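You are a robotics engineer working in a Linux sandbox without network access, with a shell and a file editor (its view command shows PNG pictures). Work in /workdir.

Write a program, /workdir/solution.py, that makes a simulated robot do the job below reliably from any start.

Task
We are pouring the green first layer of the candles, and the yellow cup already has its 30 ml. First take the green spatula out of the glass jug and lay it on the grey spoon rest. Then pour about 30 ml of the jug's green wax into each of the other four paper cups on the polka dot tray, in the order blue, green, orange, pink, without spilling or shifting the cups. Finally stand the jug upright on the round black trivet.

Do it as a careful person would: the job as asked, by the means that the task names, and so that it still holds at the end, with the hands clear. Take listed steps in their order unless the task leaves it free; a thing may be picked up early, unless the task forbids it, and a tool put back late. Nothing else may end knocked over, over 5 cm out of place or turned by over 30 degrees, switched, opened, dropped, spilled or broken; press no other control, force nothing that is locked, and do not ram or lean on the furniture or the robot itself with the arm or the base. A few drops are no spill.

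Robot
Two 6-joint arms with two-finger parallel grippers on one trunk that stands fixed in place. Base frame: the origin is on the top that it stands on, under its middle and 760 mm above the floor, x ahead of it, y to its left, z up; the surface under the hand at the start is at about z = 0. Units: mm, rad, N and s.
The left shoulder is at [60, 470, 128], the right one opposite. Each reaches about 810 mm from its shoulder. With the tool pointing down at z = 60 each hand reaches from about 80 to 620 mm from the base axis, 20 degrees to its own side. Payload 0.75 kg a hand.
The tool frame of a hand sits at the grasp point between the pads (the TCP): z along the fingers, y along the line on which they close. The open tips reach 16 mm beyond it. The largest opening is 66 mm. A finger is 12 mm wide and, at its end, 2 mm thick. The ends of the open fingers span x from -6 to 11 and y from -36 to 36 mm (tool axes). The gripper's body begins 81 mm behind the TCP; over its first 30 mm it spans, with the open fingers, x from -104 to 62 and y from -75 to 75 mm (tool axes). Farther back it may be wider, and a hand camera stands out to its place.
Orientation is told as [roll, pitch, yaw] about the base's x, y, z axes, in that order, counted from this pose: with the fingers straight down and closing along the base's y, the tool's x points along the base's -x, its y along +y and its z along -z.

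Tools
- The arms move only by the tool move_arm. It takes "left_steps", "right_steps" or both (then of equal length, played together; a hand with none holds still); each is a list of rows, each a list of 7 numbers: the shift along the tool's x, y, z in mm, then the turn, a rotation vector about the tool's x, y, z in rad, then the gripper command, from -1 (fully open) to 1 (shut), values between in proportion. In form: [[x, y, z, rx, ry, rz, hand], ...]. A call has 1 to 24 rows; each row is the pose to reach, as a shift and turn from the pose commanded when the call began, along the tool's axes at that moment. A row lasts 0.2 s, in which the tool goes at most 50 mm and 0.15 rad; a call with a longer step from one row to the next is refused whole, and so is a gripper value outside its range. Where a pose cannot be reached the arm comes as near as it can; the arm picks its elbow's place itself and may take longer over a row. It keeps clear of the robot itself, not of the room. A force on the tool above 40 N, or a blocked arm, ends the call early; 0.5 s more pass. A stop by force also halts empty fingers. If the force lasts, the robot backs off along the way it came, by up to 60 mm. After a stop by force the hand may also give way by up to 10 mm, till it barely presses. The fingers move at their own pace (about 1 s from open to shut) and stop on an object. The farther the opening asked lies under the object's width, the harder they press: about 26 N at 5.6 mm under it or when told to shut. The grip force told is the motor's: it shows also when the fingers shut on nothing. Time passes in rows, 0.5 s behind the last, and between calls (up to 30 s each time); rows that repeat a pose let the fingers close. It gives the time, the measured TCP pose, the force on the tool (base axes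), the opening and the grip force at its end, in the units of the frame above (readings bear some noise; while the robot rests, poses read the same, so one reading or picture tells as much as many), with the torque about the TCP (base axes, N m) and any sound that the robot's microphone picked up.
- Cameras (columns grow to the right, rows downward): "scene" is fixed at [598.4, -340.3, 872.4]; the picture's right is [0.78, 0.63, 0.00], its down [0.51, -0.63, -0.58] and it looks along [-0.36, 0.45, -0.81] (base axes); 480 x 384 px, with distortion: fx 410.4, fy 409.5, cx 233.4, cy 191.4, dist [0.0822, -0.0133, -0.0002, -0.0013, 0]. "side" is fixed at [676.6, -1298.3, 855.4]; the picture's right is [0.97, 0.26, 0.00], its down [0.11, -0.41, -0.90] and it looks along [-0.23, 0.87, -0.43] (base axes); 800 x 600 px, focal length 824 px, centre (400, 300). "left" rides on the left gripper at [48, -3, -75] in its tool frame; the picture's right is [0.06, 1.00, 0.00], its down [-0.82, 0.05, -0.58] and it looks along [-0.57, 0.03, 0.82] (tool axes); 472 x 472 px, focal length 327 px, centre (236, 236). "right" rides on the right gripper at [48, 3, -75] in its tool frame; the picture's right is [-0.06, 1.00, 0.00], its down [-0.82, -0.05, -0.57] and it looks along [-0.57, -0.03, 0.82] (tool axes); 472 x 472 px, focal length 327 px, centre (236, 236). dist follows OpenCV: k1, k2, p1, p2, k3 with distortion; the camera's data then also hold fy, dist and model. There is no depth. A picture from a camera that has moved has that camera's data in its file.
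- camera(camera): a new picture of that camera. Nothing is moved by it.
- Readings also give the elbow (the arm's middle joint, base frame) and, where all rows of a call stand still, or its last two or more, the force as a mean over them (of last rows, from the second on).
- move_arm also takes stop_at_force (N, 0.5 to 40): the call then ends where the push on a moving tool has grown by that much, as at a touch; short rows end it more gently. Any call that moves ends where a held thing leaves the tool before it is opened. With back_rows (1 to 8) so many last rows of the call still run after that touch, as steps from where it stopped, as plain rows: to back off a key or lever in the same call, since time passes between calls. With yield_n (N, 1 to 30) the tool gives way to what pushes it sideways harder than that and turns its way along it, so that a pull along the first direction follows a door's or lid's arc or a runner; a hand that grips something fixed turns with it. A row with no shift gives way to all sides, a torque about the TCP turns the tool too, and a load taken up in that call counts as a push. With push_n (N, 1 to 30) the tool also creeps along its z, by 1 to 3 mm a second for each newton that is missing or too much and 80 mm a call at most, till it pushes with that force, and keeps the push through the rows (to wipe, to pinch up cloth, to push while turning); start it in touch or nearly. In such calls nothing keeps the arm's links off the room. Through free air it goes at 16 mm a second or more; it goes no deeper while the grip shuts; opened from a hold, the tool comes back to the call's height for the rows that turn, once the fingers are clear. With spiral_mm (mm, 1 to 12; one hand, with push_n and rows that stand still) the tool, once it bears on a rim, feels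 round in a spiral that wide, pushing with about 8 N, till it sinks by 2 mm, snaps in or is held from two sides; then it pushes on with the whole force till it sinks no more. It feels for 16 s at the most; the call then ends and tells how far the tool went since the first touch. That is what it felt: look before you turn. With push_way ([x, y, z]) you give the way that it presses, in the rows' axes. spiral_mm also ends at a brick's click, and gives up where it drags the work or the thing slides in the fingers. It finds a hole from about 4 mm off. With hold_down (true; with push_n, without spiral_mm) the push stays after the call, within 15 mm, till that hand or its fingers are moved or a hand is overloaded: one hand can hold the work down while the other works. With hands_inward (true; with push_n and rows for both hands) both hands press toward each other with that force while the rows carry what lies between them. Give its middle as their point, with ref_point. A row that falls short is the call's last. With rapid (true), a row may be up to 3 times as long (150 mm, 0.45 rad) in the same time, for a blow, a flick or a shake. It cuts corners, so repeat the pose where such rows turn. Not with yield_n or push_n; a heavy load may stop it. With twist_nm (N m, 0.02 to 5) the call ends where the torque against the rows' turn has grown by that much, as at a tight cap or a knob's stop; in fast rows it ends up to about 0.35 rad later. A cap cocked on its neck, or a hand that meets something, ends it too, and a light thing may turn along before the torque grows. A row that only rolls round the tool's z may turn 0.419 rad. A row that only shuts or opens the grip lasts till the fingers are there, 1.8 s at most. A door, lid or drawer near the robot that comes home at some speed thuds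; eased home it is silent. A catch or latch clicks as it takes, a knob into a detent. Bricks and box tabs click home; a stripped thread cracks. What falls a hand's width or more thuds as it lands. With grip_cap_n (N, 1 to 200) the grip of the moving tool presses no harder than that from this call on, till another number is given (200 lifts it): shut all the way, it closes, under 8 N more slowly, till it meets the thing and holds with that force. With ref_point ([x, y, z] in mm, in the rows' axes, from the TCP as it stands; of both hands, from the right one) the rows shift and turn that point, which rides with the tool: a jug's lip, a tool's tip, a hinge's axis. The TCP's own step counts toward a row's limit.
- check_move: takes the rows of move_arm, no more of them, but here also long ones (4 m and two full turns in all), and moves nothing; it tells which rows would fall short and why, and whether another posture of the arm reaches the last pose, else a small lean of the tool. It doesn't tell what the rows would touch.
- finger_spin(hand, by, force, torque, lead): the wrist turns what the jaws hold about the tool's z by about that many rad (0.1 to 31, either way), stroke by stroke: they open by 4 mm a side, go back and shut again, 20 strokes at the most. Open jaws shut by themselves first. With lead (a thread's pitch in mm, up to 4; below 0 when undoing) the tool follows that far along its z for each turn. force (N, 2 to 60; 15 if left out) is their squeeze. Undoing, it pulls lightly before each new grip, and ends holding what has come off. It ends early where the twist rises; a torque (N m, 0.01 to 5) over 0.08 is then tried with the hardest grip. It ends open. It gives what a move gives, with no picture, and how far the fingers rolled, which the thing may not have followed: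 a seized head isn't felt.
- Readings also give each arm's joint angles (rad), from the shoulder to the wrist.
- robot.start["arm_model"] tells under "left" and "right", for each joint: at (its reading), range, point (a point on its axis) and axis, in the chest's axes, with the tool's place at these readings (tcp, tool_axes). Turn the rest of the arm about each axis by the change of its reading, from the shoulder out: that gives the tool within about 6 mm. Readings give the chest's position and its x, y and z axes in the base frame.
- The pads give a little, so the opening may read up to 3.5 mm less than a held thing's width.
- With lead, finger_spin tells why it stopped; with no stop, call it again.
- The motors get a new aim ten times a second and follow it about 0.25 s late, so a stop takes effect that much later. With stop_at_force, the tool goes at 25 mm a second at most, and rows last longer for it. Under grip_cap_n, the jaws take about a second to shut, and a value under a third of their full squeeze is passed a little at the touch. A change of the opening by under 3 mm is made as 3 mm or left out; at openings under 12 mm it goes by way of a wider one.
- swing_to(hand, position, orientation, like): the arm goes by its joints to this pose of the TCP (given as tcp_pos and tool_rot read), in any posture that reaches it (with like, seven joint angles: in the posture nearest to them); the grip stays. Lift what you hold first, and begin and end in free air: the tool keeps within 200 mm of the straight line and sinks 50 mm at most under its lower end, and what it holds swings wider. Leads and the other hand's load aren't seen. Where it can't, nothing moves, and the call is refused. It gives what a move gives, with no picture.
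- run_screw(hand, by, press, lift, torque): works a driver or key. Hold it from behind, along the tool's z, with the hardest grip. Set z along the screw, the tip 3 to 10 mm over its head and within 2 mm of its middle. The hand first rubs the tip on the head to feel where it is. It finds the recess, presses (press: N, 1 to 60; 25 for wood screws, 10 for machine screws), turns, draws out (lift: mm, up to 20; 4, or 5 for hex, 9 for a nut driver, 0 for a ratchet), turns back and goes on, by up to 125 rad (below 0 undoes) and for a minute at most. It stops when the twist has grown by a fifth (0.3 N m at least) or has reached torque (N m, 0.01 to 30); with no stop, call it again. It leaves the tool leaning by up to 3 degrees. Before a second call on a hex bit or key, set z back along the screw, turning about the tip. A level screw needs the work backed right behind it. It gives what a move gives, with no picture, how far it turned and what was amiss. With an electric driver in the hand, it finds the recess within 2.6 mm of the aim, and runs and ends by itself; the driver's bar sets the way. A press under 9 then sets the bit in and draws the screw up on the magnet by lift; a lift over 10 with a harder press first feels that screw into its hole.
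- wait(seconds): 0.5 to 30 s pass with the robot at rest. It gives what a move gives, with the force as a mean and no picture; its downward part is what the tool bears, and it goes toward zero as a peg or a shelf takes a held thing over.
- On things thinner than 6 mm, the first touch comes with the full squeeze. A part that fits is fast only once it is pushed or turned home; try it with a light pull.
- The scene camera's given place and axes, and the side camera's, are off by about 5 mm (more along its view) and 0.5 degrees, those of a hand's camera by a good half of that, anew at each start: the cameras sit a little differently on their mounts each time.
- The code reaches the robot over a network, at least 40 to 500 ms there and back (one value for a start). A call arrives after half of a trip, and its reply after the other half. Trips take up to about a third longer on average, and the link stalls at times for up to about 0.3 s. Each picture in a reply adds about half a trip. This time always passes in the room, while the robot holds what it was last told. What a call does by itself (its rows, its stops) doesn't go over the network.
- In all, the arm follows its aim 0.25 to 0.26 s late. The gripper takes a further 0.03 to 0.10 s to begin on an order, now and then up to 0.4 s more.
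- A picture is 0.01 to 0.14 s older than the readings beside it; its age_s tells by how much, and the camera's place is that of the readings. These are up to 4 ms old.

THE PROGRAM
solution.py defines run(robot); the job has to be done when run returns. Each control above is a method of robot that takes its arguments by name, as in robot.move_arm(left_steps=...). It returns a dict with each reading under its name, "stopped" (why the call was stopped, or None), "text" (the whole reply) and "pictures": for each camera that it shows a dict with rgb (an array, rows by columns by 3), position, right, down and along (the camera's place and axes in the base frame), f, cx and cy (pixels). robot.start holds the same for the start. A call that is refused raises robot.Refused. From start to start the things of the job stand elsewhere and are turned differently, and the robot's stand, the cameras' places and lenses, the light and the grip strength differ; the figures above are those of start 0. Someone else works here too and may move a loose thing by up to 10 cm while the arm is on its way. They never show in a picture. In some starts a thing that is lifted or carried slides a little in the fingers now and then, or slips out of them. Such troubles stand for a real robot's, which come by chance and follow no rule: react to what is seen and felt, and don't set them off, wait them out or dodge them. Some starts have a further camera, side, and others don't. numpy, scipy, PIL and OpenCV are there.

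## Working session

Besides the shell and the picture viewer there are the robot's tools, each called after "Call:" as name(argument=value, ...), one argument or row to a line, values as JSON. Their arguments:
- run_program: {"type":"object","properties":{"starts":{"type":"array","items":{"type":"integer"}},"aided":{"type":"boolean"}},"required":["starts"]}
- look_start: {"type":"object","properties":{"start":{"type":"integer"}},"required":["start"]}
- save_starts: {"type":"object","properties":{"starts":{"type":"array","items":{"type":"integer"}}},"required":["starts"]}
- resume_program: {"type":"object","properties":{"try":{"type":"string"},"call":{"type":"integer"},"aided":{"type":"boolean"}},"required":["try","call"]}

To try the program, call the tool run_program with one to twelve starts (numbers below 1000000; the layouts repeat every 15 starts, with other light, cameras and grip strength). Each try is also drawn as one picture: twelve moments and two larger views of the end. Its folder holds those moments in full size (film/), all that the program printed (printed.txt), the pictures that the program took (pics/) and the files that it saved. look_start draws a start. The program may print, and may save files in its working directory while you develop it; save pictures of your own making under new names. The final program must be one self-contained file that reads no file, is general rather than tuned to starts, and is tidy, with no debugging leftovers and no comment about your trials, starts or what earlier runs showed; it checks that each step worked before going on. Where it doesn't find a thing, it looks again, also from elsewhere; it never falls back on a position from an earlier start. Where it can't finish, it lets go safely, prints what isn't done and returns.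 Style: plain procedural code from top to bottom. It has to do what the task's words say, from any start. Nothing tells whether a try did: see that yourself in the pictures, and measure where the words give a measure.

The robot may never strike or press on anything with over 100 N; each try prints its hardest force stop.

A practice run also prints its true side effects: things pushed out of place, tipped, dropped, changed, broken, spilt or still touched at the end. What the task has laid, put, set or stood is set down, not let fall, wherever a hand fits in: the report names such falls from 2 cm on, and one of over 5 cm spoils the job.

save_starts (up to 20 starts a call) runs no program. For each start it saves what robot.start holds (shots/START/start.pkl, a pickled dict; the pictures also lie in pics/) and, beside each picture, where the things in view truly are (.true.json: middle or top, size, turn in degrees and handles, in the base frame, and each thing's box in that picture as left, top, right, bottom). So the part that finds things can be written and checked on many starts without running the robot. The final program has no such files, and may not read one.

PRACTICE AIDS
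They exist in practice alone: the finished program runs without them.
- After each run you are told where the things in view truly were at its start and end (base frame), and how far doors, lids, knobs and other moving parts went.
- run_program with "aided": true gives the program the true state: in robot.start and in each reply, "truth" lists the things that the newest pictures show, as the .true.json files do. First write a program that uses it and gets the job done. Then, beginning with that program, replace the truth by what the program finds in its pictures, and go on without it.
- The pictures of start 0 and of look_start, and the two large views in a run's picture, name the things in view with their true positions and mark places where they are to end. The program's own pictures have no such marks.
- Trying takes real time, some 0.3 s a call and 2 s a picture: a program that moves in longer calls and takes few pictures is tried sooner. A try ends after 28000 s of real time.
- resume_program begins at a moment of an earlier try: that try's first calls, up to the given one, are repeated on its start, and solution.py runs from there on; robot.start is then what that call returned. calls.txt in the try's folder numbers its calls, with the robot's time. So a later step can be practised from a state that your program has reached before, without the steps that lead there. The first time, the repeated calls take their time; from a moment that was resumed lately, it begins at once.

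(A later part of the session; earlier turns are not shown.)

```bash
cd /workdir; cat src/d_vis.py src/e_find.py
```

```text
# ---------------------------------------------------------------- pictures

def make_view(name, picture):
    rgb = cv2.GaussianBlur(picture["rgb"].astype(np.float32), (0, 0), 0.6)
    red, green, blue = np.moveaxis(rgb, 2, 0)
    told = np.array(picture["position"], float), squared([picture["right"], picture["down"], picture["along"]])
    view = dict(picture, name=name, told=told, rgb=rgb, hsv=cv2.cvtColor(rgb / 255, cv2.COLOR_RGB2HSV),
                white=rgb.min(2), light=60 * np.log(rgb.mean(2) + 20),
                grey=600 * cv2.GaussianBlur((blue - red) / (rgb.sum(2) + 30), (0, 0), 0.8),
                lime=np.clip(green - blue - 3 * np.maximum(red - 0.8 * green, 0), 0, 255))
    S["clear"].setdefault(name, np.ones(red.shape, np.float32))
    if name in HANDS:
        tool = told[1] @ S["mount"][name][1].T
        view["q"] = read_joints(name, (told[0] - tool @ S["mount"][name][0], tool))
    return view


def snap(name):
    return make_view(name, S["robot"].camera(camera=name)["pictures"][name])


def camera_pose(view, error=None):
    """A camera's error is its mount's shift and turn, then the offsets of its arm's joints."""
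    name = view["name"]
    error = S["error"][name] if error is None else error
    c, R = view["told"]
    if name in HANDS:
        p, tool = fk(name, view["q"] + error[6:])
        c, R = p + tool @ S["mount"][name][0], tool @ S["mount"][name][1]
    return c + R @ error[:3], R @ rot(error[3:6])


def project(view, points, pose=None):
    c, R = pose or camera_pose(view)
    local = (np.asarray(points, float) - c) @ R
    depth = np.maximum(local[..., 2], 1)
    x, y = local[..., 0] / depth, local[..., 1] / depth
    if view.get("dist") is not None:
        k1, k2, p1, p2, k3 = view["dist"]
        r2 = np.minimum(x * x + y * y, 1.5)
        gain = 1 + k1 * r2 + k2 * r2 ** 2 + k3 * r2 ** 3
        x, y = (x * gain + 2 * p1 * x * y + p2 * (r2 + 2 * x * x),
                y * gain + p1 * (r2 + 2 * y * y) + 2 * p2 * x * y)
    return np.stack([view["cx"] - 0.5 + view["f"] * x, view["cy"] - 0.5 + view.get("fy", view["f"]) * y], -1)


def sample(image, uv, order=1):
    return map_coordinates(image, [uv[..., 1], uv[..., 0]], order=order)


def in_sight(view, uv):
    return sample(S["clear"][view["name"]], uv) > 0.9


def colour_at(view, points):
    """Hue, saturation and value where the points show; all 0 outside the picture."""
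    uv = project(view, points)
    return [sample(view["hsv"][..., k], uv, 0) for k in range(3)]


def angle_gap(a, b):
    return np.abs((a - b + 180) % 360 - 180)


def view_posture(hand, target, heading, slope, distance, above=14):
    """The posture in which the camera, looking so steeply down, sees the target so far above its middle."""
    R = tool_axes(heading, 55 + above - slope)
    p = target - distance * (rot_z(heading) @ rot_y(slope))[:, 0] - R @ S["mount"][hand][0]
    return posture(hand, p, R) if p[2] > FLYING_HEIGHT and slope > 20 else None


def free_way(hand, q0, q1, avoid):
    gaps = [clearance(arm_balls(hand, q), avoid) for q in np.linspace(q0, q1, 9)]
    return gaps[-1] > 30 and min(gaps) >= min(gaps[0], 25)


def look(hand, target, turn, slope, distance, avoid=None):
    """Takes a picture of the target, turned so far from the arm's own bearing, or as nearly so as the
    arm can while it keeps clear of the other arm and the balls to avoid. Gives a list of one view, or none."""
    other = HANDS[hand == "left"]
    avoid = np.vstack([arm_balls(other, S["aim"][other]), TRUNK] + ([] if avoid is None else [avoid]))
    heading = bearing(target - S["arm"][hand]["point"][1]) + turn
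    changes = product((0, -10, 10, -20, 20, -35, 35, -55, 55), (0, -7, 7, -14, -22, -30), (0, -30, 30, 60, 110, 180))
    for change in sorted(changes, key=lambda change: np.abs(change) @ [0.1, 0.16, 0.04]):
        q = view_posture(hand, target, *np.add(change, (heading, slope, distance)))
        if slack(hand, q) > 0.17 and free_way(hand, S["aim"][hand], q, avoid):
            travel(hand, q)
            return [snap(hand)]
    return []


# ---------------------------------------------------------------- outlines
# An outline is a row of points, each with the way in which the picture gets brighter and its tangent.

def outline_of(x, y, z, sign):
    """A closed, anticlockwise outline that is brighter outside (sign 1) or inside (sign -1)."""
    along = unit(np.c_[np.roll(x, -1) - np.roll(x, 1), np.roll(y, -1) - np.roll(y, 1), 0 * x])
    return np.stack([np.c_[x, y, np.full(len(x), z)], sign * np.cross(along, UP), along], 1)


def ring(radius, z, sign=-1, count=60):
    angle = np.arange(count) * 2 * np.pi / count
    return outline_of(radius * np.cos(angle), radius * np.sin(angle), z, sign)


def mirrored(half, z, sign):
    """The outline whose upper half runs through the corners (x, y) from +x to -x."""
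    corners = np.vstack([half, np.array(half)[::-1] * [1, -1]])
    run = np.r_[0, np.cumsum(np.linalg.norm(np.diff(corners, axis=0), axis=1))]
    return outline_of(*(np.interp(np.arange(0, run[-1], 3.0), run, corners[:, k]) for k in (0, 1)), z, sign)


def teardrop(radius, spout, spread, sign):
    angle = np.arange(0, 181, 3.0)
    r = radius + spout * np.clip(1 - np.hypot(angle, 2) / spread, 0, 1)
    return mirrored(np.c_[r * np.cos(np.radians(angle)), r * np.sin(np.radians(angle))], LIP[2], sign)


CUP_RIM = ring(CUP_RADIUS, CUP_TOP)
JUG_RIM = np.vstack([teardrop(51.8, 15.3, 26, 1), teardrop(48, 13.5, 21, -1)])
TRIVET_EDGE = ring(73.5, 12, 1, 120)
REST_EDGE = mirrored([(108, 0), (107, 6), (102, 14), (95, 20), (85, 23.5), (10, 23.5), (0, 31), (-10, 37),
                      (-20, 42), (-30, 45), (-50, 47), (-70, 44), (-80, 40), (-90, 34), (-100, 24), (-105, 17),
                      (-108, 0)], 18, -1)
SPATULA_EDGE = mirrored([(103, 0), (101, 5), (96, 8.5), (85, 10), (40, 9), (-5, 7.8), (-20, 8.5), (-28, 12),
                         (-38, 18), (-47, 21), (-60, 22.3), (-95, 22.5), (-103, 18), (-105, 0)], 0, -1)


def placed(outline, p, R=np.eye(3)):
    moved = outline @ R.T
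    moved[:, 0] += p
    return moved


def search(views, channel, outline, centre, half, yaws=(0,), scales=(1,), step=2.0, count=1):
    """The best level places (p, R, score) for the outline near centre, from the views as seen from above."""
    reach = int(np.hypot(*outline[:, 0, :2].T).max() * max(scales) / step) + 2
    ticks = np.arange(-int(half / step) - reach, int(half / step) + reach + 1) * step
    x, y = np.meshgrid(centre[0] + ticks, centre[1] + ticks)
    grid = np.dstack([x, y, np.full(x.shape, centre[2] + outline[0, 0, 2])])
    field, seen = np.zeros(x.shape + (2,), np.float32), np.zeros(x.shape, np.float32)
    for view in views:
        uv = project(view, grid)
        slope = np.dstack(np.gradient(cv2.GaussianBlur(sample(view[channel], uv), (0, 0), 0.7))[::-1])
        clear = cv2.erode(np.float32(in_sight(view, uv)), np.ones((5, 5)))
        field += clear[..., None] * slope / (np.linalg.norm(slope, axis=2, keepdims=True) + 2)
        seen += clear
    field /= np.maximum(seen, 1)[..., None]
    best = np.full(np.subtract(x.shape, 2 * reach), -1, np.float32)
    best_yaw = np.zeros(best.shape)
    for yaw, scale in product(yaws, scales):
        shape = placed(outline, 0, rot_z(yaw))
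        cells = np.rint(shape[:, 0, :2] * scale / step).astype(int) + reach
        kernel = np.zeros((2 * reach + 1, 2 * reach + 1, 2), np.float32)
        np.add.at(kernel, (cells[:, 1], cells[:, 0]), shape[:, 1, :2] / len(shape))
        score = cv2.matchTemplate(field, kernel, cv2.TM_CCORR)
        best_yaw[score > best] = yaw
        best = np.maximum(best, score)
    found = []
    for _ in range(count):
        row, col = np.unravel_index(best.argmax(), best.shape)
        p = np.array([x[0, col + reach], y[row + reach, 0], centre[2]])
        found.append((p, rot_z(best_yaw[row, col]), best[row, col]))
        cv2.circle(best, (int(col), int(row)), int(1.1 * reach), -1, -1)
    return found


def edges(view, channel, outline, width, least=8):
    """For each point of the outline: the edge's pixel within width, its normal, and whether there is one."""
    pose = camera_pose(view)
    uv = project(view, outline[:, 0], pose)
    across, along = (project(view, outline[:, 0] + outline[:, k], pose) - uv for k in (1, 2))
    normal = unit(along[:, ::-1] * [1, -1])
    normal *= np.sign((normal * across).sum(1))[:, None]
    shifts = np.linspace(-width, width, 61)
    line = uv[:, None] + shifts[:, None] * normal[:, None]
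    rise = sample(view[channel], line + 0.7 * normal[:, None]) - sample(view[channel], line - 0.7 * normal[:, None])
    top = (rise * (1 - 0.3 * (shifts / width) ** 2)).argmax(1)
    good = in_sight(view, line).all(1) & (rise.max(1) > least) & (top > 0) & (top < len(shifts) - 1)
    return uv + shifts[top][:, None] * normal, normal, good


def misfit(view, points, found, pose):
    uv, normal, good = found
    return ((project(view, points[good], pose) - uv[good]) * normal[good]).sum(1)


def soften(gaps, scale=0.7):
    return np.sign(gaps) * np.sqrt(np.log1p((gaps / scale) ** 2))


def fit(views, channel, outline, p, R, spread=LEVEL, widths=(5, 3, 2)):
    """The pose near (p, R) that lays the outline on the pictures' edges, and the share of it that lies on them.
    The spread tells how far the pose may be off, as a shift and a turn in the thing's own axes."""
    poses, x = [camera_pose(view) for view in views], np.zeros(6)

    def pose_at(x):
        return p + R @ (x * spread)[:3], R @ rot((x * spread)[3:])

    def gaps(x):
        points = placed(outline, *pose_at(x))[:, 0]
        return np.concatenate([[]] + [misfit(view, points, *pair) for view, *pair in zip(views, found, poses)])

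    for width in widths:
        found = [edges(view, channel, placed(outline, *pose_at(x)), width) for view in views]
        x = least_squares(lambda x: np.r_[soften(gaps(x), width / 3) / 2, x], x, ftol=1e-4, x_scale="jac").x
    seen = sum(in_sight(view, project(view, placed(outline, *pose_at(x))[:, 0])).sum() for view in views)
    return (*pose_at(x), (np.abs(gaps(x)) < 1.5).sum() / max(seen, 0.6 * len(outline)))


# ---------------------------------------------------------------- the cups, and calibration on them

def cup_colour(view, p):
    wall = np.vstack([placed(ring(35 - 0.1 * depth, CUP_TOP - depth, 1), p) for depth in (6, 11, 16, 22)])
    facing = (unit(camera_pose(view)[0] - wall[:, 0]) * (wall[:, 1] - 0.1 * UP)).sum(1) > 0.15
    if facing.sum() < 20:
        return None
    hue, saturation, value = colour_at(view, wall[facing, 0])
    share = {name: np.mean((angle_gap(hue, h) < 14) & (saturation > 0.3) & (value > 0.25)) for name, h in HUES.items()}
    name = max(share, key=share.get)
    return name if share[name] > 0.4 else None


def spot_cups(view, centre, half):
    cups = {}
    for p, _, score in search([view], "white", CUP_RIM, centre, half, scales=(0.94, 1, 1.06), count=9):
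        name = cup_colour(view, p) if score > 0.3 else None
        if name:
            cups.setdefault(name, p)
    return cups


def learn_fingers(hand, views):
    """The open fingers are what stays dark in all views. Keeps their mask and their tips' corners."""
    brightest = np.max([view["rgb"].max(2) for view in views if view["name"] == hand], 0)
    rows, cols = brightest.shape
    band = slice(int(0.4 * rows), int(0.85 * rows))
    roots = np.s_[band, :cols // 16], np.s_[band, -cols // 16:]
    parts = label(brightest < max(np.median(brightest[root]) for root in roots) + 38)[0]
    corners, fingers = [], np.zeros((rows, cols), np.uint8)
    for inward, root in zip((1, -1), roots):
        finger = parts == np.bincount(parts[root].ravel())[1:].argmax() + 1
        pixels = np.argwhere(finger)[:, ::-1]
        fingers |= finger
        corners += [pixels[(pixels @ way).argmax()] for way in ((0.6 * inward, -0.8), (inward, 0.1))]
    S["clear"][hand] = np.float32(cv2.dilate(fingers, np.ones((7, 7), np.uint8)) == 0)
    S["tips"][hand] = np.array(corners)


def adjust(views, cups, found):
    """Fits the cameras' errors and the cups' places to the rims' edges and the fingertips in all views."""
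    names = sorted({view["name"] for view in views})
    spread = np.concatenate([HAND_CAMERA_SPREAD if name in HANDS else FIXED_CAMERA_SPREAD for name in names])

    def split(x):
        errors = dict(zip(names, (x[:len(spread)] * spread).reshape(-1, 12)))
        return errors, np.c_[x[len(spread):].reshape(-1, 2), np.zeros(len(cups))]

    def residuals(x):
        errors, places = split(x)
        points = np.vstack([CUP_RIM[:, 0] + p for p in places])
        gaps = [misfit(view, points, f, camera_pose(view, errors[view["name"]])) for view, f in zip(views, found)]
        for hand, view in {view["name"]: view for view in views if view["name"] in HANDS}.items():
            (c, R), error = S["mount"][hand], errors[hand]
            off = project(view, FINGERTIPS, (c + R @ error[:3], R @ rot(error[3:6]))) - S["tips"][hand]
            gaps.append(np.repeat(0.4 * off.ravel(), 10))
        return np.r_[soften(np.concatenate(gaps)) / 2, x[:len(spread)]]

    x = np.r_[np.concatenate([S["error"][name] for name in names]) / spread, np.array(list(cups.values()))[:, :2].ravel()]
    errors, places = split(least_squares(residuals, x, ftol=1e-4, max_nfev=15).x)
    for hand in HANDS:
        S["aim"][hand] = S["aim"][hand] + (errors[hand] - S["error"][hand])[6:]
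    S["error"].update(errors)
    return dict(zip(cups, places))


def calibrate(views, centre):
    """Finds the cups, and from them how the joints' readings and the cameras' mounts are off."""
    for hand in HANDS:
        learn_fingers(hand, views)
    spotted = [spot_cups(view, centre, 260) for view in views]
    cups = {name: np.median([s[name] for s in spotted if name in s], 0)
            for name in HUES if sum(name in s for s in spotted) > 1}
    if len(cups) < 3:
        return cups
    found = []
    for view, s in zip(views, spotted):
        rims = np.array([project(view, CUP_RIM[:, 0] + s.get(name, p)) for name, p in cups.items()])
        good = [name in s and np.linalg.norm(s[name] - p) < 70 for name, p in cups.items()]
        normals = unit(rims - rims.mean(1, keepdims=True))
        found.append((rims.reshape(-1, 2), normals.reshape(-1, 2), np.repeat(good, len(CUP_RIM))))
    cups = adjust(views, cups, found)
    for width in (6, 3.5, 2):
        rims = np.vstack([placed(CUP_RIM, p) for p in cups.values()])
        cups = adjust(views, cups, [edges(view, "white", rims, width * (1 if view["name"] in HANDS else 0.6))
                                    for view in views])
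    return cups


# ---------------------------------------------------------------- finding things

SHAPES = {  # picture channel, outline, yaws to try, least score, height and manner of the close looks
    "jug": ("light", JUG_RIM, range(0, 360, 8), 0.33, 90, [(0, 74, 230), (-60, 74, 230), (60, 74, 230)]),
    "spoon rest": ("grey", REST_EDGE, range(0, 360, 4), 0.6, 15, [(0, 72, 310), (-45, 66, 310)]),
    "trivet": ("light", TRIVET_EDGE, (0,), 0.42, 15, [(0, 62, 340)]),
    "spatula": ("lime", placed(SPATULA_EDGE, 10 * UP), range(0, 360, 3), 0.5, 10, [(0, 72, 310), (-45, 62, 310)]),
}


def sweep():
    """Places all over the table, to look at one after the other."""
    return [TABLE_MIDDLE + [x, y, 0] for y in (0, 220, -220, 420) for x in (-110, 130)]


def survey():
    """Finds the five cups and calibrates both arms on them."""
    park("left")
    views = [snap("scene")]
    cups = spot_cups(views[0], TABLE_MIDDLE, 450)
    for place in sweep():
        if len(cups) < 2:
            for view in look("left", place, 0, 65, 380):
                cups = spot_cups(view, place, 260)
    for extra in (0, 12):
        if not cups:
            break
        centre = np.mean(list(cups.values()), 0)
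        for hand, side in (("right", 1), ("left", -1)):
            park(HANDS[hand == "left"])
            for turn, slope, distance in ((-60, 58, 320), (-20, 46, 340), (0, 68, 310), (30, 56, 290), (65, 62, 320))[::side]:
                views += look(hand, centre + 70 * UP, side * turn + extra, slope, distance + 2 * extra)
        cups = S["cups"] = calibrate(views, centre)
        dbg("cups", cups, *[(n, e[:3], np.degrees(e[6:])) for n, e in S["error"].items() if n in HANDS])
        if all(name in cups for name in ORDER):
            return
    raise Failed("the cups were not all found")


def guesses(name):
    """Where a thing may be: where it was last seen, where the scene camera suggests, then anywhere."""
    channel, outline, yaws = SHAPES[name][:3]
    if name in S["places"]:
        yield S["places"][name][0] * [1, 1, 0]
    for p, _, _ in search([snap("scene")], channel, outline, TABLE_MIDDLE, 480, yaws[::2], step=3, count=3):
        if p[0] > 80 and np.linalg.norm(p - S["arm"]["left"]["point"][1]) < 850:
            yield p
    yield from sweep()


def find(name, hand="left", avoid=None):
    """Looks for a thing until it has been seen from close by. Gives its pose and those views."""
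    channel, outline, yaws, least, height, looks = SHAPES[name]
    for guess in guesses(name):
        for _ in range(2):
            views = [view for manner in looks for view in look(hand, guess + height * UP, *manner, avoid)]
            p, R, score = search(views, channel, outline, guess, 150, yaws)[0]
            dbg("find", name, guess, p, bearing(R[:, 0]), "score %.2f" % score)
            if score < 0.75 * least or np.linalg.norm(p - guess) < 40:
                break
            guess = p
        if score > least:
            S["places"][name] = fit(views, channel, outline, p, R)[:2]
            dbg("  found", S["places"][name][0], bearing(S["places"][name][1][:, 0]))
            return (*S["places"][name], views)
    raise Failed(f"the {name} was not found")


def still_there(name, views, shift, turn=180):
    """Whether the views show the thing within so many mm and degrees of where it was last found."""
    p, R = S["places"][name]
    p_now, R_now, share = fit(views, *SHAPES[name][:2], p, R, widths=(7, 4, 2))
    dbg("still there", name, p_now - p, "turn %.1f share %.2f" % (bearing(R_now[:, 0] @ R), share))
    return share > 0.28 and np.linalg.norm(p_now - p) < shift and abs(bearing(R_now[:, 0] @ R)) <= turn


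def wax_in(view, p, inside):
    """The millilitres in an upright cup or jug, from the height at which its far wall turns dark."""
    floor, floor_radius, top, top_radius = inside
    c = camera_pose(view)[0]
    heights = np.arange(floor - 4, top - 20, 0.2)
    radii = floor_radius + (top_radius - floor_radius) * (heights - floor) / (top - floor)
    angle = np.radians(bearing(p - c) + np.arange(-56, 57, 4))
    wall = p + radii[:, None, None] * np.c_[np.cos(angle), np.sin(angle), 0 * angle] + heights[:, None, None] * UP
    shade = np.median(sample(view["white"], project(view, wall)), axis=1)
    rise = shade[24:] - shade[:-24]
    k = (rise / (shade[:-24] + 40)).argmax()
    if shade[k] > 0.55 * shade[k + 24]:
        return 0.0
    level = np.interp((shade[k] + shade[k + 24]) / 2, np.maximum.accumulate(shade[k:k + 25]), heights[k:k + 25])
    radius = np.interp(level, heights, radii)
    return max(0.0, np.pi * (level - floor) * (radius ** 2 + radius * floor_radius + floor_radius ** 2) / 3000)
```

```bash
cd /workdir; cat src/f_spatula.py src/h_run.py; cat dev/build.sh; cat src/z_dev.py dev/z_dev.py 2>/dev/null
```

```text
# ---------------------------------------------------------------- holding things
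# S["hold"] is the left tool's pose in the frame of the thing that it holds.

def tool_for(p, R):
    return p + R @ S["hold"][0], R @ S["hold"][1]


def held_pose(tool):
    R = tool[1] @ S["hold"][1].T
    return tool[0] - R @ S["hold"][0], R


def note_hold(p, R):
    p_tool, R_tool = tool_now()
    S["hold"] = (p_tool - p) @ R, R.T @ R_tool


def raised(p, height=FLYING_HEIGHT):
    return np.r_[p[:2], max(p[2], height)]


def back_off(distance, jaws):
    """Opens the left hand, draws it back along its fingers and lifts it."""
    S["holding"] = None
    set_jaws(jaws)
    p, R = fk("left", S["aim"]["left"])
    path = line_path("left", S["aim"]["left"], p - distance * R[:, 2], pace=10)
    if path:
        take_up_slack(path)
        play("left", path)
    slide(raised(fk("left", S["aim"]["left"])[0], 250))


def check_grip():
    if opening() < 5:
        name = S["holding"]
        back_off(48, 26)
        raise Failed(f"the {name} is not in the hand")


def lift_or_lower(p, R, pace):
    """Moves the held thing straight to a pose."""
    for _ in range(3):
        arrived = slide(*tool_for(p, R), pace)
        check_grip()
        if arrived:
            return
    raise Failed(f"the {S['holding']} could not be moved on")


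# ---------------------------------------------------------------- the spatula
# The spatula's frame has x toward the end of its handle.

def spatula_in_jug():
    """The pose of the spatula that leans in the jug, or None."""
    jug, _, views = find("jug")
    views = views + look("left", jug + 110 * UP, 0, 50, 300)
    poses = [(jug + rot_z(yaw) @ [40, 0, 94], rot_z(yaw) @ rot_y(-57)) for yaw in range(0, 360, 3)]
    spine = np.outer(np.arange(-50, 100, 5), [1, 0, 0])
    green = [sum(sample(view["lime"], project(view, p + spine @ R.T)).mean() for view in views) for p, R in poses]
    p, R, share = fit(views, "lime", SPATULA_EDGE, *poses[np.argmax(green)], FREE, (14, 7, 4, 2.5))
    dbg("spatula in jug", p, R[:, 0] * 100, "share %.2f" % share)
    return (p, R) if share > 0.4 else None


def spatula_lying():
    p, R, views = find("spatula")
    return fit(views, "lime", SPATULA_EDGE, p + 10 * UP, R, FREE, (8, 4, 2.5))[:2]


def on_rest(lift=0):
    """The pose in which the spatula is let go: its blade in the bowl, its handle just over the trough."""
    p, R = S["places"]["spoon rest"]
    return p + R @ [2, 0, 25.5 + lift], R @ rot_y(-9.5)


def take_spatula(p, R):
    """Grips the handle by its edges, lifts the spatula straight up and lets it drip."""
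    steep = R[2, 0] > 0.5
    for lean, flip in product((37, 25, 50, 10) if steep else (8, 0, 20), (0, 180)):
        axes = tool_axes(180, lean) @ rot_z(flip)
        S["hold"] = [72, 0, 0] - axes @ [2.5, 0, 9], axes
        p_tool, R_tool = tool_for(p, R)
        lowest = (p_tool + FINGERTIPS * [1, 0.5, 1] @ R_tool.T)[:, 2].min()
        p_tool = p_tool - R_tool[:, 2] * max(0, 1.5 - lowest)
        ready = p_tool - 70 * R_tool[:, 2]
        above = posture("left", raised(ready), R_tool)
        ends = [posture("left", p_tool, R_tool), posture("left", *tool_for(*on_rest())),
                posture("left", *tool_for(*on_rest(150)))]
        if min(slack("left", q) for q in ends + [above]) > 0.03:
            break
    else:
        raise Failed("the spatula is out of reach")
    travel("left", above)
    slide(ready)
    settle()
    p_now, R_now, share = fit([snap("left")], "lime", SPATULA_EDGE, p, R, FREE / 5, (10, 5, 3))
    shift = p_now + R_now @ [72, 0, 0] - p - R @ [72, 0, 0]
    dbg("at spatula", lean, flip, shift, "share %.2f" % share)
    if share < 0.35 or np.linalg.norm(shift) > 8:
        slide(raised(ready))
        raise Failed("the spatula has been moved")
    slide(p_tool - 15 * R_tool[:, 2], pace=15, jaws=44)
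    settle()
    slide(p_tool, pace=8)
    settle(rounds=2)
    note_hold(p, R)
    set_jaws(0)
    dbg("gripped", opening(), tool_now()[0] - p_tool)
    S["holding"] = "spatula"
    check_grip()
    p, R = held_pose(fk("left", S["aim"]["left"]))
    blade_height = p[2] - 105 * R[2, 0]
    lift_or_lower(p + (LIP[2] + 25 - blade_height) * UP, R, 14)
    S["reply"] = S["robot"].wait(seconds=3)
    lift_or_lower(p + (WICK_TOP + 10 - blade_height) * UP, R, 25)


def lay_spatula():
    """Carries the spatula over the rest, sees how both lie, and lays it down."""
    above = posture("left", *tool_for(*on_rest(160)))
    if above is None:
        raise Failed("the spoon rest is out of reach")
    play("left", timed("left", np.linspace(S["aim"]["left"], above, 9), 28), trim=np.zeros(6))
    check_grip()
    lift_or_lower(*on_rest(60), 25)
    settle()
    views = look("right", on_rest(10)[0], -15, 48, 400)
    if still_there("spoon rest", views, 18, 7):
        p, R = held_pose(tool_now())
        p_seen, R_seen, share = fit(views + [snap("scene")], "lime", SPATULA_EDGE, p, R, FREE, (16, 8, 4, 2))
        dbg("spatula in hand", p_seen - p, np.degrees(rotvec(R.T @ R_seen)), "share %.2f" % share, opening())
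        if share > 0.6 and np.linalg.norm(p_seen - p) > 12:
            note_hold(p_seen, rot(np.cross(R[:, 0], R_seen[:, 0])) @ R)
        lift_or_lower(*on_rest(14), 12)
        settle()
        lift_or_lower(*on_rest(), 5)
        settle(rounds=1, within=2)
        back_off(50, 27)
        S["places"]["spatula"] = on_rest()
    else:
        lift_or_lower(*on_rest(160), 25)
        p, R = held_pose(tool_now())
        find("spoon rest", "right", np.array([[*(p + x * R[:, 0]), 30] for x in (-85, -40, 0, 40)]))
        raise Failed("the spoon rest has been moved")


def spatula_on_rest():
    """Whether blade and handle both lie low inside the rest's outline."""
    p_rest, R_rest = S["places"]["spoon rest"]
    views = [view for manner in SHAPES["spatula"][5] for view in look("left", p_rest + 15 * UP, *manner)]
    p_rest, R_rest, score = search(views, "grey", REST_EDGE, p_rest, 120, range(0, 360, 2))[0]
    p, R, _ = search(views, "lime", SPATULA_EDGE, p_rest + 17 * UP, 120, range(0, 360, 3))[0]
    p, R, share = fit(views, "lime", SPATULA_EDGE, p, R @ rot_y(-5), FREE, (8, 4, 2.5))
    blade, handle = ((p + x * R[:, 0] - p_rest) @ R_rest for x in (-75, 75))
    dbg("on rest", blade, handle, "score %.2f share %.2f" % (score, share))
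    return (share > 0.4 and abs(blade[0] + 70) < 28 and abs(blade[1]) < 25 and blade[2] < 25
            and abs(handle[1]) < 16 and handle[2] < 38)


def move_spatula():
    if not S["holding"]:
        find("spoon rest")
        take_spatula(*(spatula_in_jug() or spatula_lying()))
    lay_spatula()
    park("right")
    if not spatula_on_rest():
        raise Failed("the spatula does not lie on the spoon rest")


# ---------------------------------------------------------------- the job

def attempt(step, *arguments):
    """Tries a step until it has worked, five times at the most."""
    for tries_left in range(4, -1, -1):
        try:
            park("right")
            return step(*arguments)
        except (Failed, S["robot"].Refused) as reason:
            dbg("FAILED", step.__name__, arguments, str(reason))
            if not tries_left:
                raise Failed(str(reason)) from reason


def clear_hands():
    """Sets down what the left hand still holds, and parks it."""
    if S["holding"] == "jug":
        p, R = S["places"]["jug"]
        carry(p + CARRY_HEIGHT * UP, R)
        touch_down(p, R)
    elif S["holding"] == "spatula":
        for lift in (160, 0):
            lift_or_lower(*on_rest(lift), 12)
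    if S["holding"] or tool_now()[0][2] < FLYING_HEIGHT - 30:
        back_off(48, 26)
    park("left")


def run(robot):
    begin(robot)
    steps = [("finding the cups", survey), ("laying the spatula on the spoon rest", move_spatula),
             *[(f"pouring into the {name} cup", pour, name) for name in ORDER],
             ("standing the jug on the trivet", stand_jug)]
    try:
        while steps:
            attempt(*steps[0][1:])
            steps.pop(0)
    except Failed as reason:
        print(f"Stopped, as {reason}. Not done:", "; ".join(step[0] for step in steps))
    try:
        attempt(clear_hands)
    except Failed as reason:
        print(f"The hands are not clear, as {reason}.")
    for name, amount in S["amounts"].items():
        print(f"{name} cup: {amount:.0f} ml" + ("" if abs(amount - PORTION) < 6 else f", not the {PORTION:.0f} ml asked for"))
#!/bin/bash
# build.sh [run call] : dev build ; build.sh final
cd /workdir
if [ "$1" = final ]; then cat src/[a-y]_*.py | grep -vE '^\s*dbg(_[a-z]+)?\(' > solution.py
else cat src/[a-y]_*.py dev/z_dev.py > solution.py
 if [ -n "$1" ]; then echo "RESUME=('/workdir/runs/$1/log.pkl',$2)" >> solution.py; else echo "RESUME=None" >> solution.py; fi
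fi
python -c "compile(open('solution.py').read(),'s','exec')" && wc -l solution.py


# ---- development harness
import pickle, os, traceback, time, zlib
def _fmt(a):
    if isinstance(a,np.ndarray): return np.array2string(a,precision=1,suppress_small=True,max_line_width=300).replace('\n','')
    if isinstance(a,(float,np.floating)): return '%.1f'%a
    if isinstance(a,dict): return ' '.join(f'{k}:{_fmt(v)}' for k,v in a.items())
    if isinstance(a,(list,tuple)): return '('+' '.join(_fmt(v) for v in a)+')'
    return str(a)
_OUT=[]
def dbg(*a):
    _OUT.append('[%d] '%S['robot'].n+' '.join(_fmt(v) for v in a))
    if globals().get('ECHO'): print(_OUT[-1])
def dbg_jug():
    p,R=held_pose(tool_now()); t=[x for x in S['robot'].truth if 'jug' in x['name']]
    S['robot'].marks.append((S['robot'].n,p,R,dict(S['error']),S['hold']))
    dbg('    jug model',p+R@[-19,0,49],bearing(-np.cross(UP,R[:,1])),tilt_of(R),np.degrees(np.arcsin(R[2,1])),'w',opening(),'truth',[(x['centre'],x['yaw'],x['tilt']) for x in t])
class _Log:
    def __init__(s,robot,old=None,upto=0):
        s.r=robot; s.old=old; s.upto=upto; s.n=0; s.marks=[]; s.truth=[]
        s.start=old[0][2] if old else robot.start; s.log=[('start',{},dict(s.start))]
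        s.Refused=robot.Refused if robot else type('Refused',(Exception,),{})
    def __getattr__(s,name):
        def call(**kw):
            s.n+=1
            if s.n<=s.upto:
                if s.n>=len(s.old): raise SystemExit('log ended')
                nm,k,rep=s.old[s.n]
                if nm!=name or k.get('camera')!=kw.get('camera') or (name=='move_arm' and set(k)!=set(kw)): raise SystemExit(f'replay differs at {s.n}: {nm} {list(k)} vs {name} {list(kw)}')
                if isinstance(rep,str): s.log.append((name,kw,rep)); raise s.Refused(rep)
            else:
                try: rep=dict(getattr(s.r,name)(**kw))
                except s.Refused as e: s.log.append((name,kw,str(e))); dbg('REFUSED',name,e); raise
            s.log.append((name,kw,rep)); s.truth=rep.get('truth') or s.truth
            if s.r is not None and s.n>s.upto and s.n%10==0: open('/tmp/live_%d.txt'%os.getpid(),'w').write('\n'.join(_OUT)+'\n')
            if name!='camera':
                odd=[l for l in rep['text'].split('\n') if not l.startswith(('t:','left_','right_','chest','left joints allow','right joints allow'))]
                if odd or rep['stopped']: dbg('!!',name,rep['stopped'],odd)
            return rep
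        return call
_run=run
def run(robot):
    old=pickle.load(open(RESUME[0],'rb')) if RESUME else None
    L=_Log(robot,old,RESUME[1] if RESUME else 0); t=time.process_time()
    try: _run(L)
    except Exception: _OUT.append(traceback.format_exc()); print(_OUT[-1][-400:])
    finally:
        _OUT.append('cpu %.0f robot %.0f calls %d'%(time.process_time()-t,S['reply']['t'],L.n))
        open('dbg.txt','w').write('\n'.join(_OUT)+'\n'); pickle.dump(L.log,open('log.pkl','wb')); pickle.dump(L.marks,open('marks.pkl','wb')); pickle.dump({k:v for k,v in S.items() if k!='robot'},open('state.pkl','wb'))
```

```bash
cd /workdir; cat src/g_jug.py
```

```text
# ---------------------------------------------------------------- the jug

def jug_balls(p, R):
    return np.c_[JUG_BALLS[:, :3] @ R.T + p, JUG_BALLS[:, 3]]


def loaded_balls(q):
    """The left arm together with the jug in its hand."""
    return np.vstack([arm_balls("left", q), jug_balls(*held_pose(fk("left", q)))])


def cup_balls():
    """The cups, and the room that their wicks may take."""
    return np.array([[p[0], p[1], z, r] for p in S["cups"].values() for z, r in ((40, 50), (110, 72))])


def jug_lowest(p, R):
    """The height of the lowest point of the jug's foot and spout."""
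    return min(p[2] - 44 * np.hypot(R[2, 0], R[2, 1]), (p + R @ [52, 0, 70])[2], (p + R @ LIP)[2])


def pour_pose(cup, heading, tilt, lift=0):
    """The jug with its lip over the cup, tilted so far, and just above the wicks."""
    R = rot_z(heading) @ rot_y(tilt)
    p = cup - rot_z(heading) @ [10, 0, 0] - R @ LIP
    return p + UP * (WICK_TOP + 7 + lift - jug_lowest(p, R)), R


def tilt_of(R):
    return np.degrees(np.arctan2(-R[2, 0], R[2, 2]))


def carry_path(p, R):
    """The way to a pose of the jug, arched where that keeps the wrist bent; None if there is none."""
    paths = [line_path("left", S["aim"]["left"], *tool_for(p, R), 22, arch) for arch in (0, 50, 100, 140)]
    return max(paths, key=lambda path: min(comfort(path), 0.18))


def carry(p, R):
    for _ in range(3):
        path = carry_path(p, R)
        arrived = path and play("left", path)
        check_grip()
        if arrived:
            return
    raise Failed("the jug could not be carried")


def plan_grip(p, R):
    """Chooses the hold on the jug's handle. Gives the way down to its side, and the room that the lift needs."""
    for heading, lean in product((83, -83, 72, -72), (66, 58, 74)):
        axes = tool_axes(heading, lean)
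        S["hold"] = HANDLE + 5 * axes[:, 2], axes
        p_tool, R_tool = tool_for(p, R)
        ready = p_tool - 48 * R_tool[:, 2]
        above = posture("left", raised(ready, 250), R_tool)
        descent = above is not None and line_path("left", above, ready)
        approach = descent and line_path("left", descent[-1], p_tool)
        lift = approach and line_path("left", approach[-1], p_tool + CARRY_HEIGHT * UP)
        if lift and clearance(arm_balls("left", approach[0]), cup_balls()) > 0:
            dbg("grip", heading, lean)
            return [above] + descent, np.vstack([loaded_balls(q) for q in lift[::4] + [lift[-1], above]])
    raise Failed("the jug's handle is out of reach")


def take_jug():
    """Grips the jug's handle from the side, with one finger through it, and lifts the jug."""
    p, R, views = find("jug")
    if "trivet" in S["places"] and np.linalg.norm(p - S["places"]["trivet"][0]) < 100:
        raise Failed("the jug stands off the trivet's middle")
    fill = np.median([wax_in(view, p, JUG_INSIDE) for view in views])
    S.setdefault("onset", np.clip(49.5 - (fill - 138) / 9, 20, 55) if fill else 25)
    dbg("fill", [wax_in(view, p, JUG_INSIDE) for view in views], S["onset"])
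    descent, room = plan_grip(p, R)
    p_tool, R_tool = tool_for(p, R)
    travel("left", descent[0], 22)
    arrived = play("left", descent[1:])
    settle()
    if not (arrived and still_there("jug", look("right", p + 110 * UP, 0, 50, 330, room), 13, 22)):
        slide(*fk("left", descent[0]))
        raise Failed("the jug has been moved")
    slide(p_tool - 14 * R_tool[:, 2], pace=8)
    settle()
    slide(p_tool, pace=5)
    settle(rounds=2)
    set_jaws(0)
    dbg("gripped", opening(), tool_now()[0] - p_tool)
    if not 6 < opening() < 14:
        back_off(48, 26)
        raise Failed("the jug's handle was missed")
    S["holding"] = "jug"
    S["hold"] = HANDLE + rot_y(-GIVE) @ (S["hold"][0] - HANDLE), rot_y(-GIVE) @ S["hold"][1]
    lift_or_lower(p + 25 * UP, R, 5)
    settle()
    dbg_jug()
    lift_or_lower(p + CARRY_HEIGHT * UP, R, 16)


def see_jug(view, within):
    """Notes anew how the jug sits in the hand if its lip is off by more than within.
    A slight turn counts as a shift."""
    p, R = held_pose(tool_now())
    p_seen, R_seen, share = fit([view], "light", JUG_RIM, p, R, IN_HAND, (12, 8, 4, 2.5))
    lip = p_seen + R_seen @ LIP
    dbg("    see jug", lip - p - R @ LIP, np.degrees(rotvec(R.T @ R_seen)), "share %.2f" % share)
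    if share > 0.45 and np.linalg.norm(lip - p - R @ LIP) > within:
        R = R_seen if np.linalg.norm(rotvec(R.T @ R_seen)) > 0.15 else R
        note_hold(lip - R @ LIP, R)


# ---------------------------------------------------------------- pouring
# S["onset"] is the tilt at which wax is expected to leave the jug; S["heading"] and S["tilt"] are the jug's.

def flow_at(tilt):
    """The millilitres that leave the jug for each further degree."""
    return max(2.0, 9.5 - 0.22 * (tilt - 48))


def plan_pour(cup):
    """The best heading of the jug at this cup, and the posture of the arm that watches."""
    tilts = np.linspace(S["onset"] - 16, min(S["onset"] + 70 / flow_at(S["onset"]), EMPTY_TILT), 9)
    plans = []
    for heading in range(-180, 180, 3):
        poses = [tool_for(*pour_pose(cup, heading, tilt)) for tilt in tilts]
        first = posture("left", *poses[0])
        path = first is not None and pose_path("left", poses, first)
        if path:
            plans.append((comfort(path), heading, path))
    for margin, heading, path in sorted(plans, key=lambda plan: -plan[0]):
        room = np.vstack([loaded_balls(q) for q in path[::4]])
        way = clearance(room, TRUNK) > 20 and carry_path(*pour_pose(cup, heading, tilts[0], 10))
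        for distance, turn, slope in product((320, 350), (0, -20, 20, -40, 40, -60, 60, 85), (60, 56)) if way else ():
            watch = view_posture("right", cup + CUP_TOP * UP, heading + 180 + turn, slope, distance, 22)
            if slack("right", watch) > 0.12 and free_way("right", PARK, watch, room):
                dbg("plan", heading, "slack %.2f" % margin, distance, turn, slope, len(way), "way %.2f" % comfort(way), "watch %.2f" % slack("right", watch))
                return heading, watch
    raise Failed("there is no way to hold the jug over the cup")


def break_off(reason):
    """Takes the jug back to where it arrived over the cup, at which tilt nothing runs."""
    play("left", timed("left", np.linspace(S["aim"]["left"], S["arrival"], 9), 30))
    raise Failed(reason)


def tilt_to(name, tilt, rows, lift=0):
    """Turns the jug about its lip over the cup."""
    shares = np.r_[0, eased(rows)]
    poses = [pour_pose(S["cups"][name], S["heading"], S["tilt"] + (tilt - S["tilt"]) * u, lift * u) for u in shares]
    path = pose_path("left", [tool_for(*pose) for pose in poses], S["aim"]["left"])
    done = path and play("left", (path + np.outer(1 - shares, S["aim"]["left"] - path[0]))[1:])
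    check_grip()
    if not done:
        break_off("the jug could not be tilted")
    S["tilt"] = tilt


def see_cup(name, view, within):
    """The cup's place in the view, or None if that is not within so many mm of where it was."""
    p, _, share = fit([view], "white", CUP_RIM, S["cups"][name], np.eye(3), LEVEL + [0, 0, 3, 0, 0, 0], (6, 3, 2))
    dbg("    see cup", p - S["cups"][name], "share %.2f" % share)
    return p if share > 0.5 and np.linalg.norm(p - S["cups"][name]) < within else None


def watch_cup(name):
    """Looks at the jug's lip and into the cup. Gives its millilitres, and whether any wax shows in it."""
    view = snap("right")
    cup = see_cup(name, view, 8)
    if cup is None:
        break_off(f"the {name} cup has been moved")
    mouth = np.vstack([ring(r, CUP_TOP, count=6 * r)[:, 0] for r in range(1, 33)]) + cup
    hue, saturation, _ = colour_at(view, mouth)
    amount = wax_in(view, cup, CUP_INSIDE)
    shows = amount > 0 or np.mean((angle_gap(hue, 145) < 30) & (saturation > 0.35)) > 0.01
    see_jug(view, 7 if shows else 3)
    return amount, shows


def find_cup_again(name):
    """Takes the jug out of the way and looks where the cups stand now."""
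    park("right")
    p, R = S["places"]["jug"]
    carry(p + CARRY_HEIGHT * UP, R)
    for turn, slope in ((0, 62), (-45, 62), (45, 62), (0, 75)):
        cup = S["cups"][name]
        for view in look("right", cup + CUP_TOP * UP, turn, slope, 380, loaded_balls(S["aim"]["left"])):
            spotted = spot_cups(view, cup, 260)
            for other, p in spotted.items():
                S["cups"][other] = fit([view], "white", CUP_RIM, p, np.eye(3), widths=(6, 3, 2))[0]
            dbg("cups again", S["cups"], list(spotted))
            if name in spotted:
                return


def hold_over(name):
    """Brings the jug's lip over the cup, and the right camera to where it sees both."""
    park("right")
    S["heading"], watch = plan_pour(S["cups"][name])
    S["tilt"] = S["onset"] - 16
    carry(*pour_pose(S["cups"][name], S["heading"], S["tilt"], 10))
    S["arrival"] = S["aim"]["left"]
    travel("right", watch)
    settle(rounds=2, within=2)
    view = snap("right")
    dbg_jug()
    cup = see_cup(name, view, 12)
    if cup is None:
        find_cup_again(name)
        raise Failed(f"the {name} cup is not where it was")
    dbg("cup", name, cup - S["cups"][name], "ml", wax_in(view, cup, CUP_INSIDE))
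    S["cups"][name] = cup * [1, 1, 0]
    see_jug(view, 10)


def let_run(name):
    """Tilts the jug in small steps, watching the cup, until the running wax nears its portion."""
    level, gain, shows = 0, 3.2, False
    while level < PORTION - RUNNING_DIP - gain / 2 and S["tilt"] < EMPTY_TILT:
        gain = 3.2 if level < 12 else 1.8
        tilt_to(name, S["tilt"] + (gain / flow_at(S["tilt"]) if shows else 0.9), 1)
        amount, shows = watch_cup(name)
        level = (level + gain + amount) / 2 if amount else 0
        S["onset"] = S["tilt"] if shows else max(S["onset"], S["tilt"])
        dbg("  t", S["reply"]["t"], "tilt", S["tilt"], tilt_of(held_pose(tool_now())[1]), "ml", amount, level, shows)


def pour(name):
    """Brings the wax in a cup up to its portion."""
    if not S["holding"]:
        take_jug()
    hold_over(name)
    tilt_to(name, S["onset"] - 5, 8)
    settle(rounds=2, within=1.5)
    dbg_jug()
    for _ in range(12):
        S["amounts"][name] = watch_cup(name)[0]
        missing = PORTION - S["amounts"][name]
        dbg("poured", name, S["amounts"][name], "tilt", S["onset"])
        if missing < 3 or S["onset"] >= EMPTY_TILT:
            break
        if missing > PORTION / 2:
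            let_run(name)
        else:
            S["onset"] += np.clip((missing - 3) / flow_at(S["onset"]), 0.25, 3)
            tilt_to(name, S["onset"], 6)
            S["reply"] = S["robot"].wait(seconds=1)
        dbg_jug()
        tilt_to(name, S["tilt"] - 9, 3)
        S["reply"] = S["robot"].wait(seconds=2)
    tilt_to(name, S["onset"] - 16, 4, 10)


# ---------------------------------------------------------------- setting the jug down

def plan_standing(place):
    """The jug's turn that suits the arm best at this place, and the room that it needs on the way down."""
    plans = []
    for heading in range(-180, 180, 5):
        p_tool, R_tool = tool_for(place, rot_z(heading))
        hover = posture("left", p_tool + CARRY_HEIGHT * UP, R_tool)
        descent = hover is not None and line_path("left", hover, p_tool)
        away = descent and line_path("left", descent[-1], p_tool - 48 * R_tool[:, 2])
        if away and clearance(np.vstack([loaded_balls(descent[-1]), arm_balls("left", away[-1])]), cup_balls()) > 0:
            plans.append((comfort(descent + away), heading, descent))
    for margin, heading, descent in sorted(plans, key=lambda plan: -plan[0]):
        if carry_path(place + CARRY_HEIGHT * UP, rot_z(heading)):
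            dbg("stand", heading, "slack %.2f" % margin, len(plans))
            return rot_z(heading), np.vstack([loaded_balls(q) for q in descent[::4]])
    raise Failed("there is no way to set the jug down")


def touch_down(place, R):
    lift_or_lower(place + 12 * UP, R, 8)
    settle(rounds=2, within=2)
    lift_or_lower(place - 4 * UP, R, 5)


def jug_on_trivet():
    """Whether the jug stands upright near the trivet's middle."""
    place = S["places"]["trivet"][0] + TRIVET_TOP * UP
    views = [view for manner in SHAPES["jug"][5] for view in look("left", place + 80 * UP, *manner)]
    p, R, score = search(views, "light", JUG_RIM, place, 80, SHAPES["jug"][2])[0]
    p, R, share = fit(views, "light", JUG_RIM, p, R, FREE)
    dbg("standing", p - place, np.degrees(np.arccos(R[2, 2])), bearing(R[:, 0]), "score %.2f share %.2f" % (score, share))
    return share > 0.35 and np.linalg.norm(p - place) < 32 and abs(p[2] - place[2]) < 9 and R[2, 2] > 0.99


def stand_jug():
    """Stands the jug on the trivet and draws the hand away."""
    if not S["holding"]:
        if "trivet" in S["places"] and jug_on_trivet():
            return
        take_jug()
    park("right")
    place = find("trivet", "right", loaded_balls(S["aim"]["left"]))[0] + TRIVET_TOP * UP
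    park("right")
    R, room = plan_standing(place)
    carry(place + CARRY_HEIGHT * UP, R)
    lift_or_lower(place + 45 * UP, R, 16)
    settle(rounds=2, within=2)
    views = look("right", place + 70 * UP, 0, 45, 380, room)
    dbg_jug()
    if still_there("trivet", views, 15):
        see_jug(views[0], 14)
        touch_down(place, R)
        dbg_jug()
        if still_there("trivet", [snap("right")], 15):
            back_off(48, 26)
    park("right")
    if S["holding"]:
        lift_or_lower(place + CARRY_HEIGHT * UP, R, 16)
        raise Failed("the trivet has been moved")
    if not jug_on_trivet():
        raise Failed("the jug does not stand on the trivet")
```

```bash
cd /workdir; ls runs/018* | head -30; for s in 28 101 115 112; do echo == $s; grep -nE "FAILED|!!|REFUSED|standing|still there|cpu|spatula in hand|on rest" runs/018*/*$s/dbg.txt | cut -c1-260; done; cat dev/stat.py
```

```text
runs/018_start101:
calls.txt
dbg.txt
film
film.png
log.pkl
marks.pkl
pics
printed.txt
solution.py
state.pkl

runs/018_start102:
calls.txt
dbg.txt
film
film.png
log.pkl
marks.pkl
pics
printed.txt
solution.py
state.pkl

runs/018_start103:
calls.txt
dbg.txt
film
film.png
log.pkl
== 28
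== 101
== 115
== 112
import sys,glob,re,numpy as np
rows=[]
for f in sorted(sum([glob.glob(f'/workdir/runs/{a}_*/dbg.txt') for a in sys.argv[1:]],[])):
    t=open(f).read(); last=None; o=[]; first=None
    for l in t.split('\n'):
        m=re.match(r'\[\d+\]   t \S+ tilt (\S+) \S+ ml (\S+) (\S+) (\w+)',l)
        if m:
            last=[float(x) for x in m.groups()[:3]]
            if first is None and m.group(4)=='True': first=last[0]
        m=re.match(r'\[\d+\] poured (\w+) (\S+)',l)
        if m and (last or float(m.group(2))>0):
            if last and last[2]>0: rows.append((last[0],last[1],last[2],float(m.group(2))))
            o.append(m.group(1)[0]+m.group(2)+('' if last else '*')); last=None
    g=lambda p:(re.findall(p,t) or ['-'])[-1]
    print(f.split('/')[3][4:],'fill',g(r'fill (\(.*?\) \S+)'),'first',first,' '.join(o[:8]),'| pre',max([float(x) for x in re.findall(r'\] cup \w+ .* ml (\S+)',t)]+[0]),'| stand',g(r'stand (\S+) slack'),g(r'standing (.*) score'), 'FAIL'*t.count('FAILED'),'!!'*t.count('!!'))
r=np.array(rows); d=r[:,3]-r[:,2]; print('final-level %.1f +- %.1f; final-reading %.1f +- %.1f; final %.1f +- %.1f'%(d.mean(),d.std(),(r[:,3]-r[:,1]).mean(),(r[:,3]-r[:,1]).std(),r[:,3].mean(),r[:,3].std()),np.polyfit(r[:,0],d,1))grep: runs/018*/*28/dbg.txt: No such file or directory
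grep: runs/018*/*101/dbg.txt: No such file or directory
grep: runs/018*/*115/dbg.txt: No such file or directory
grep: runs/018*/*112/dbg.txt: No such file or directory
```

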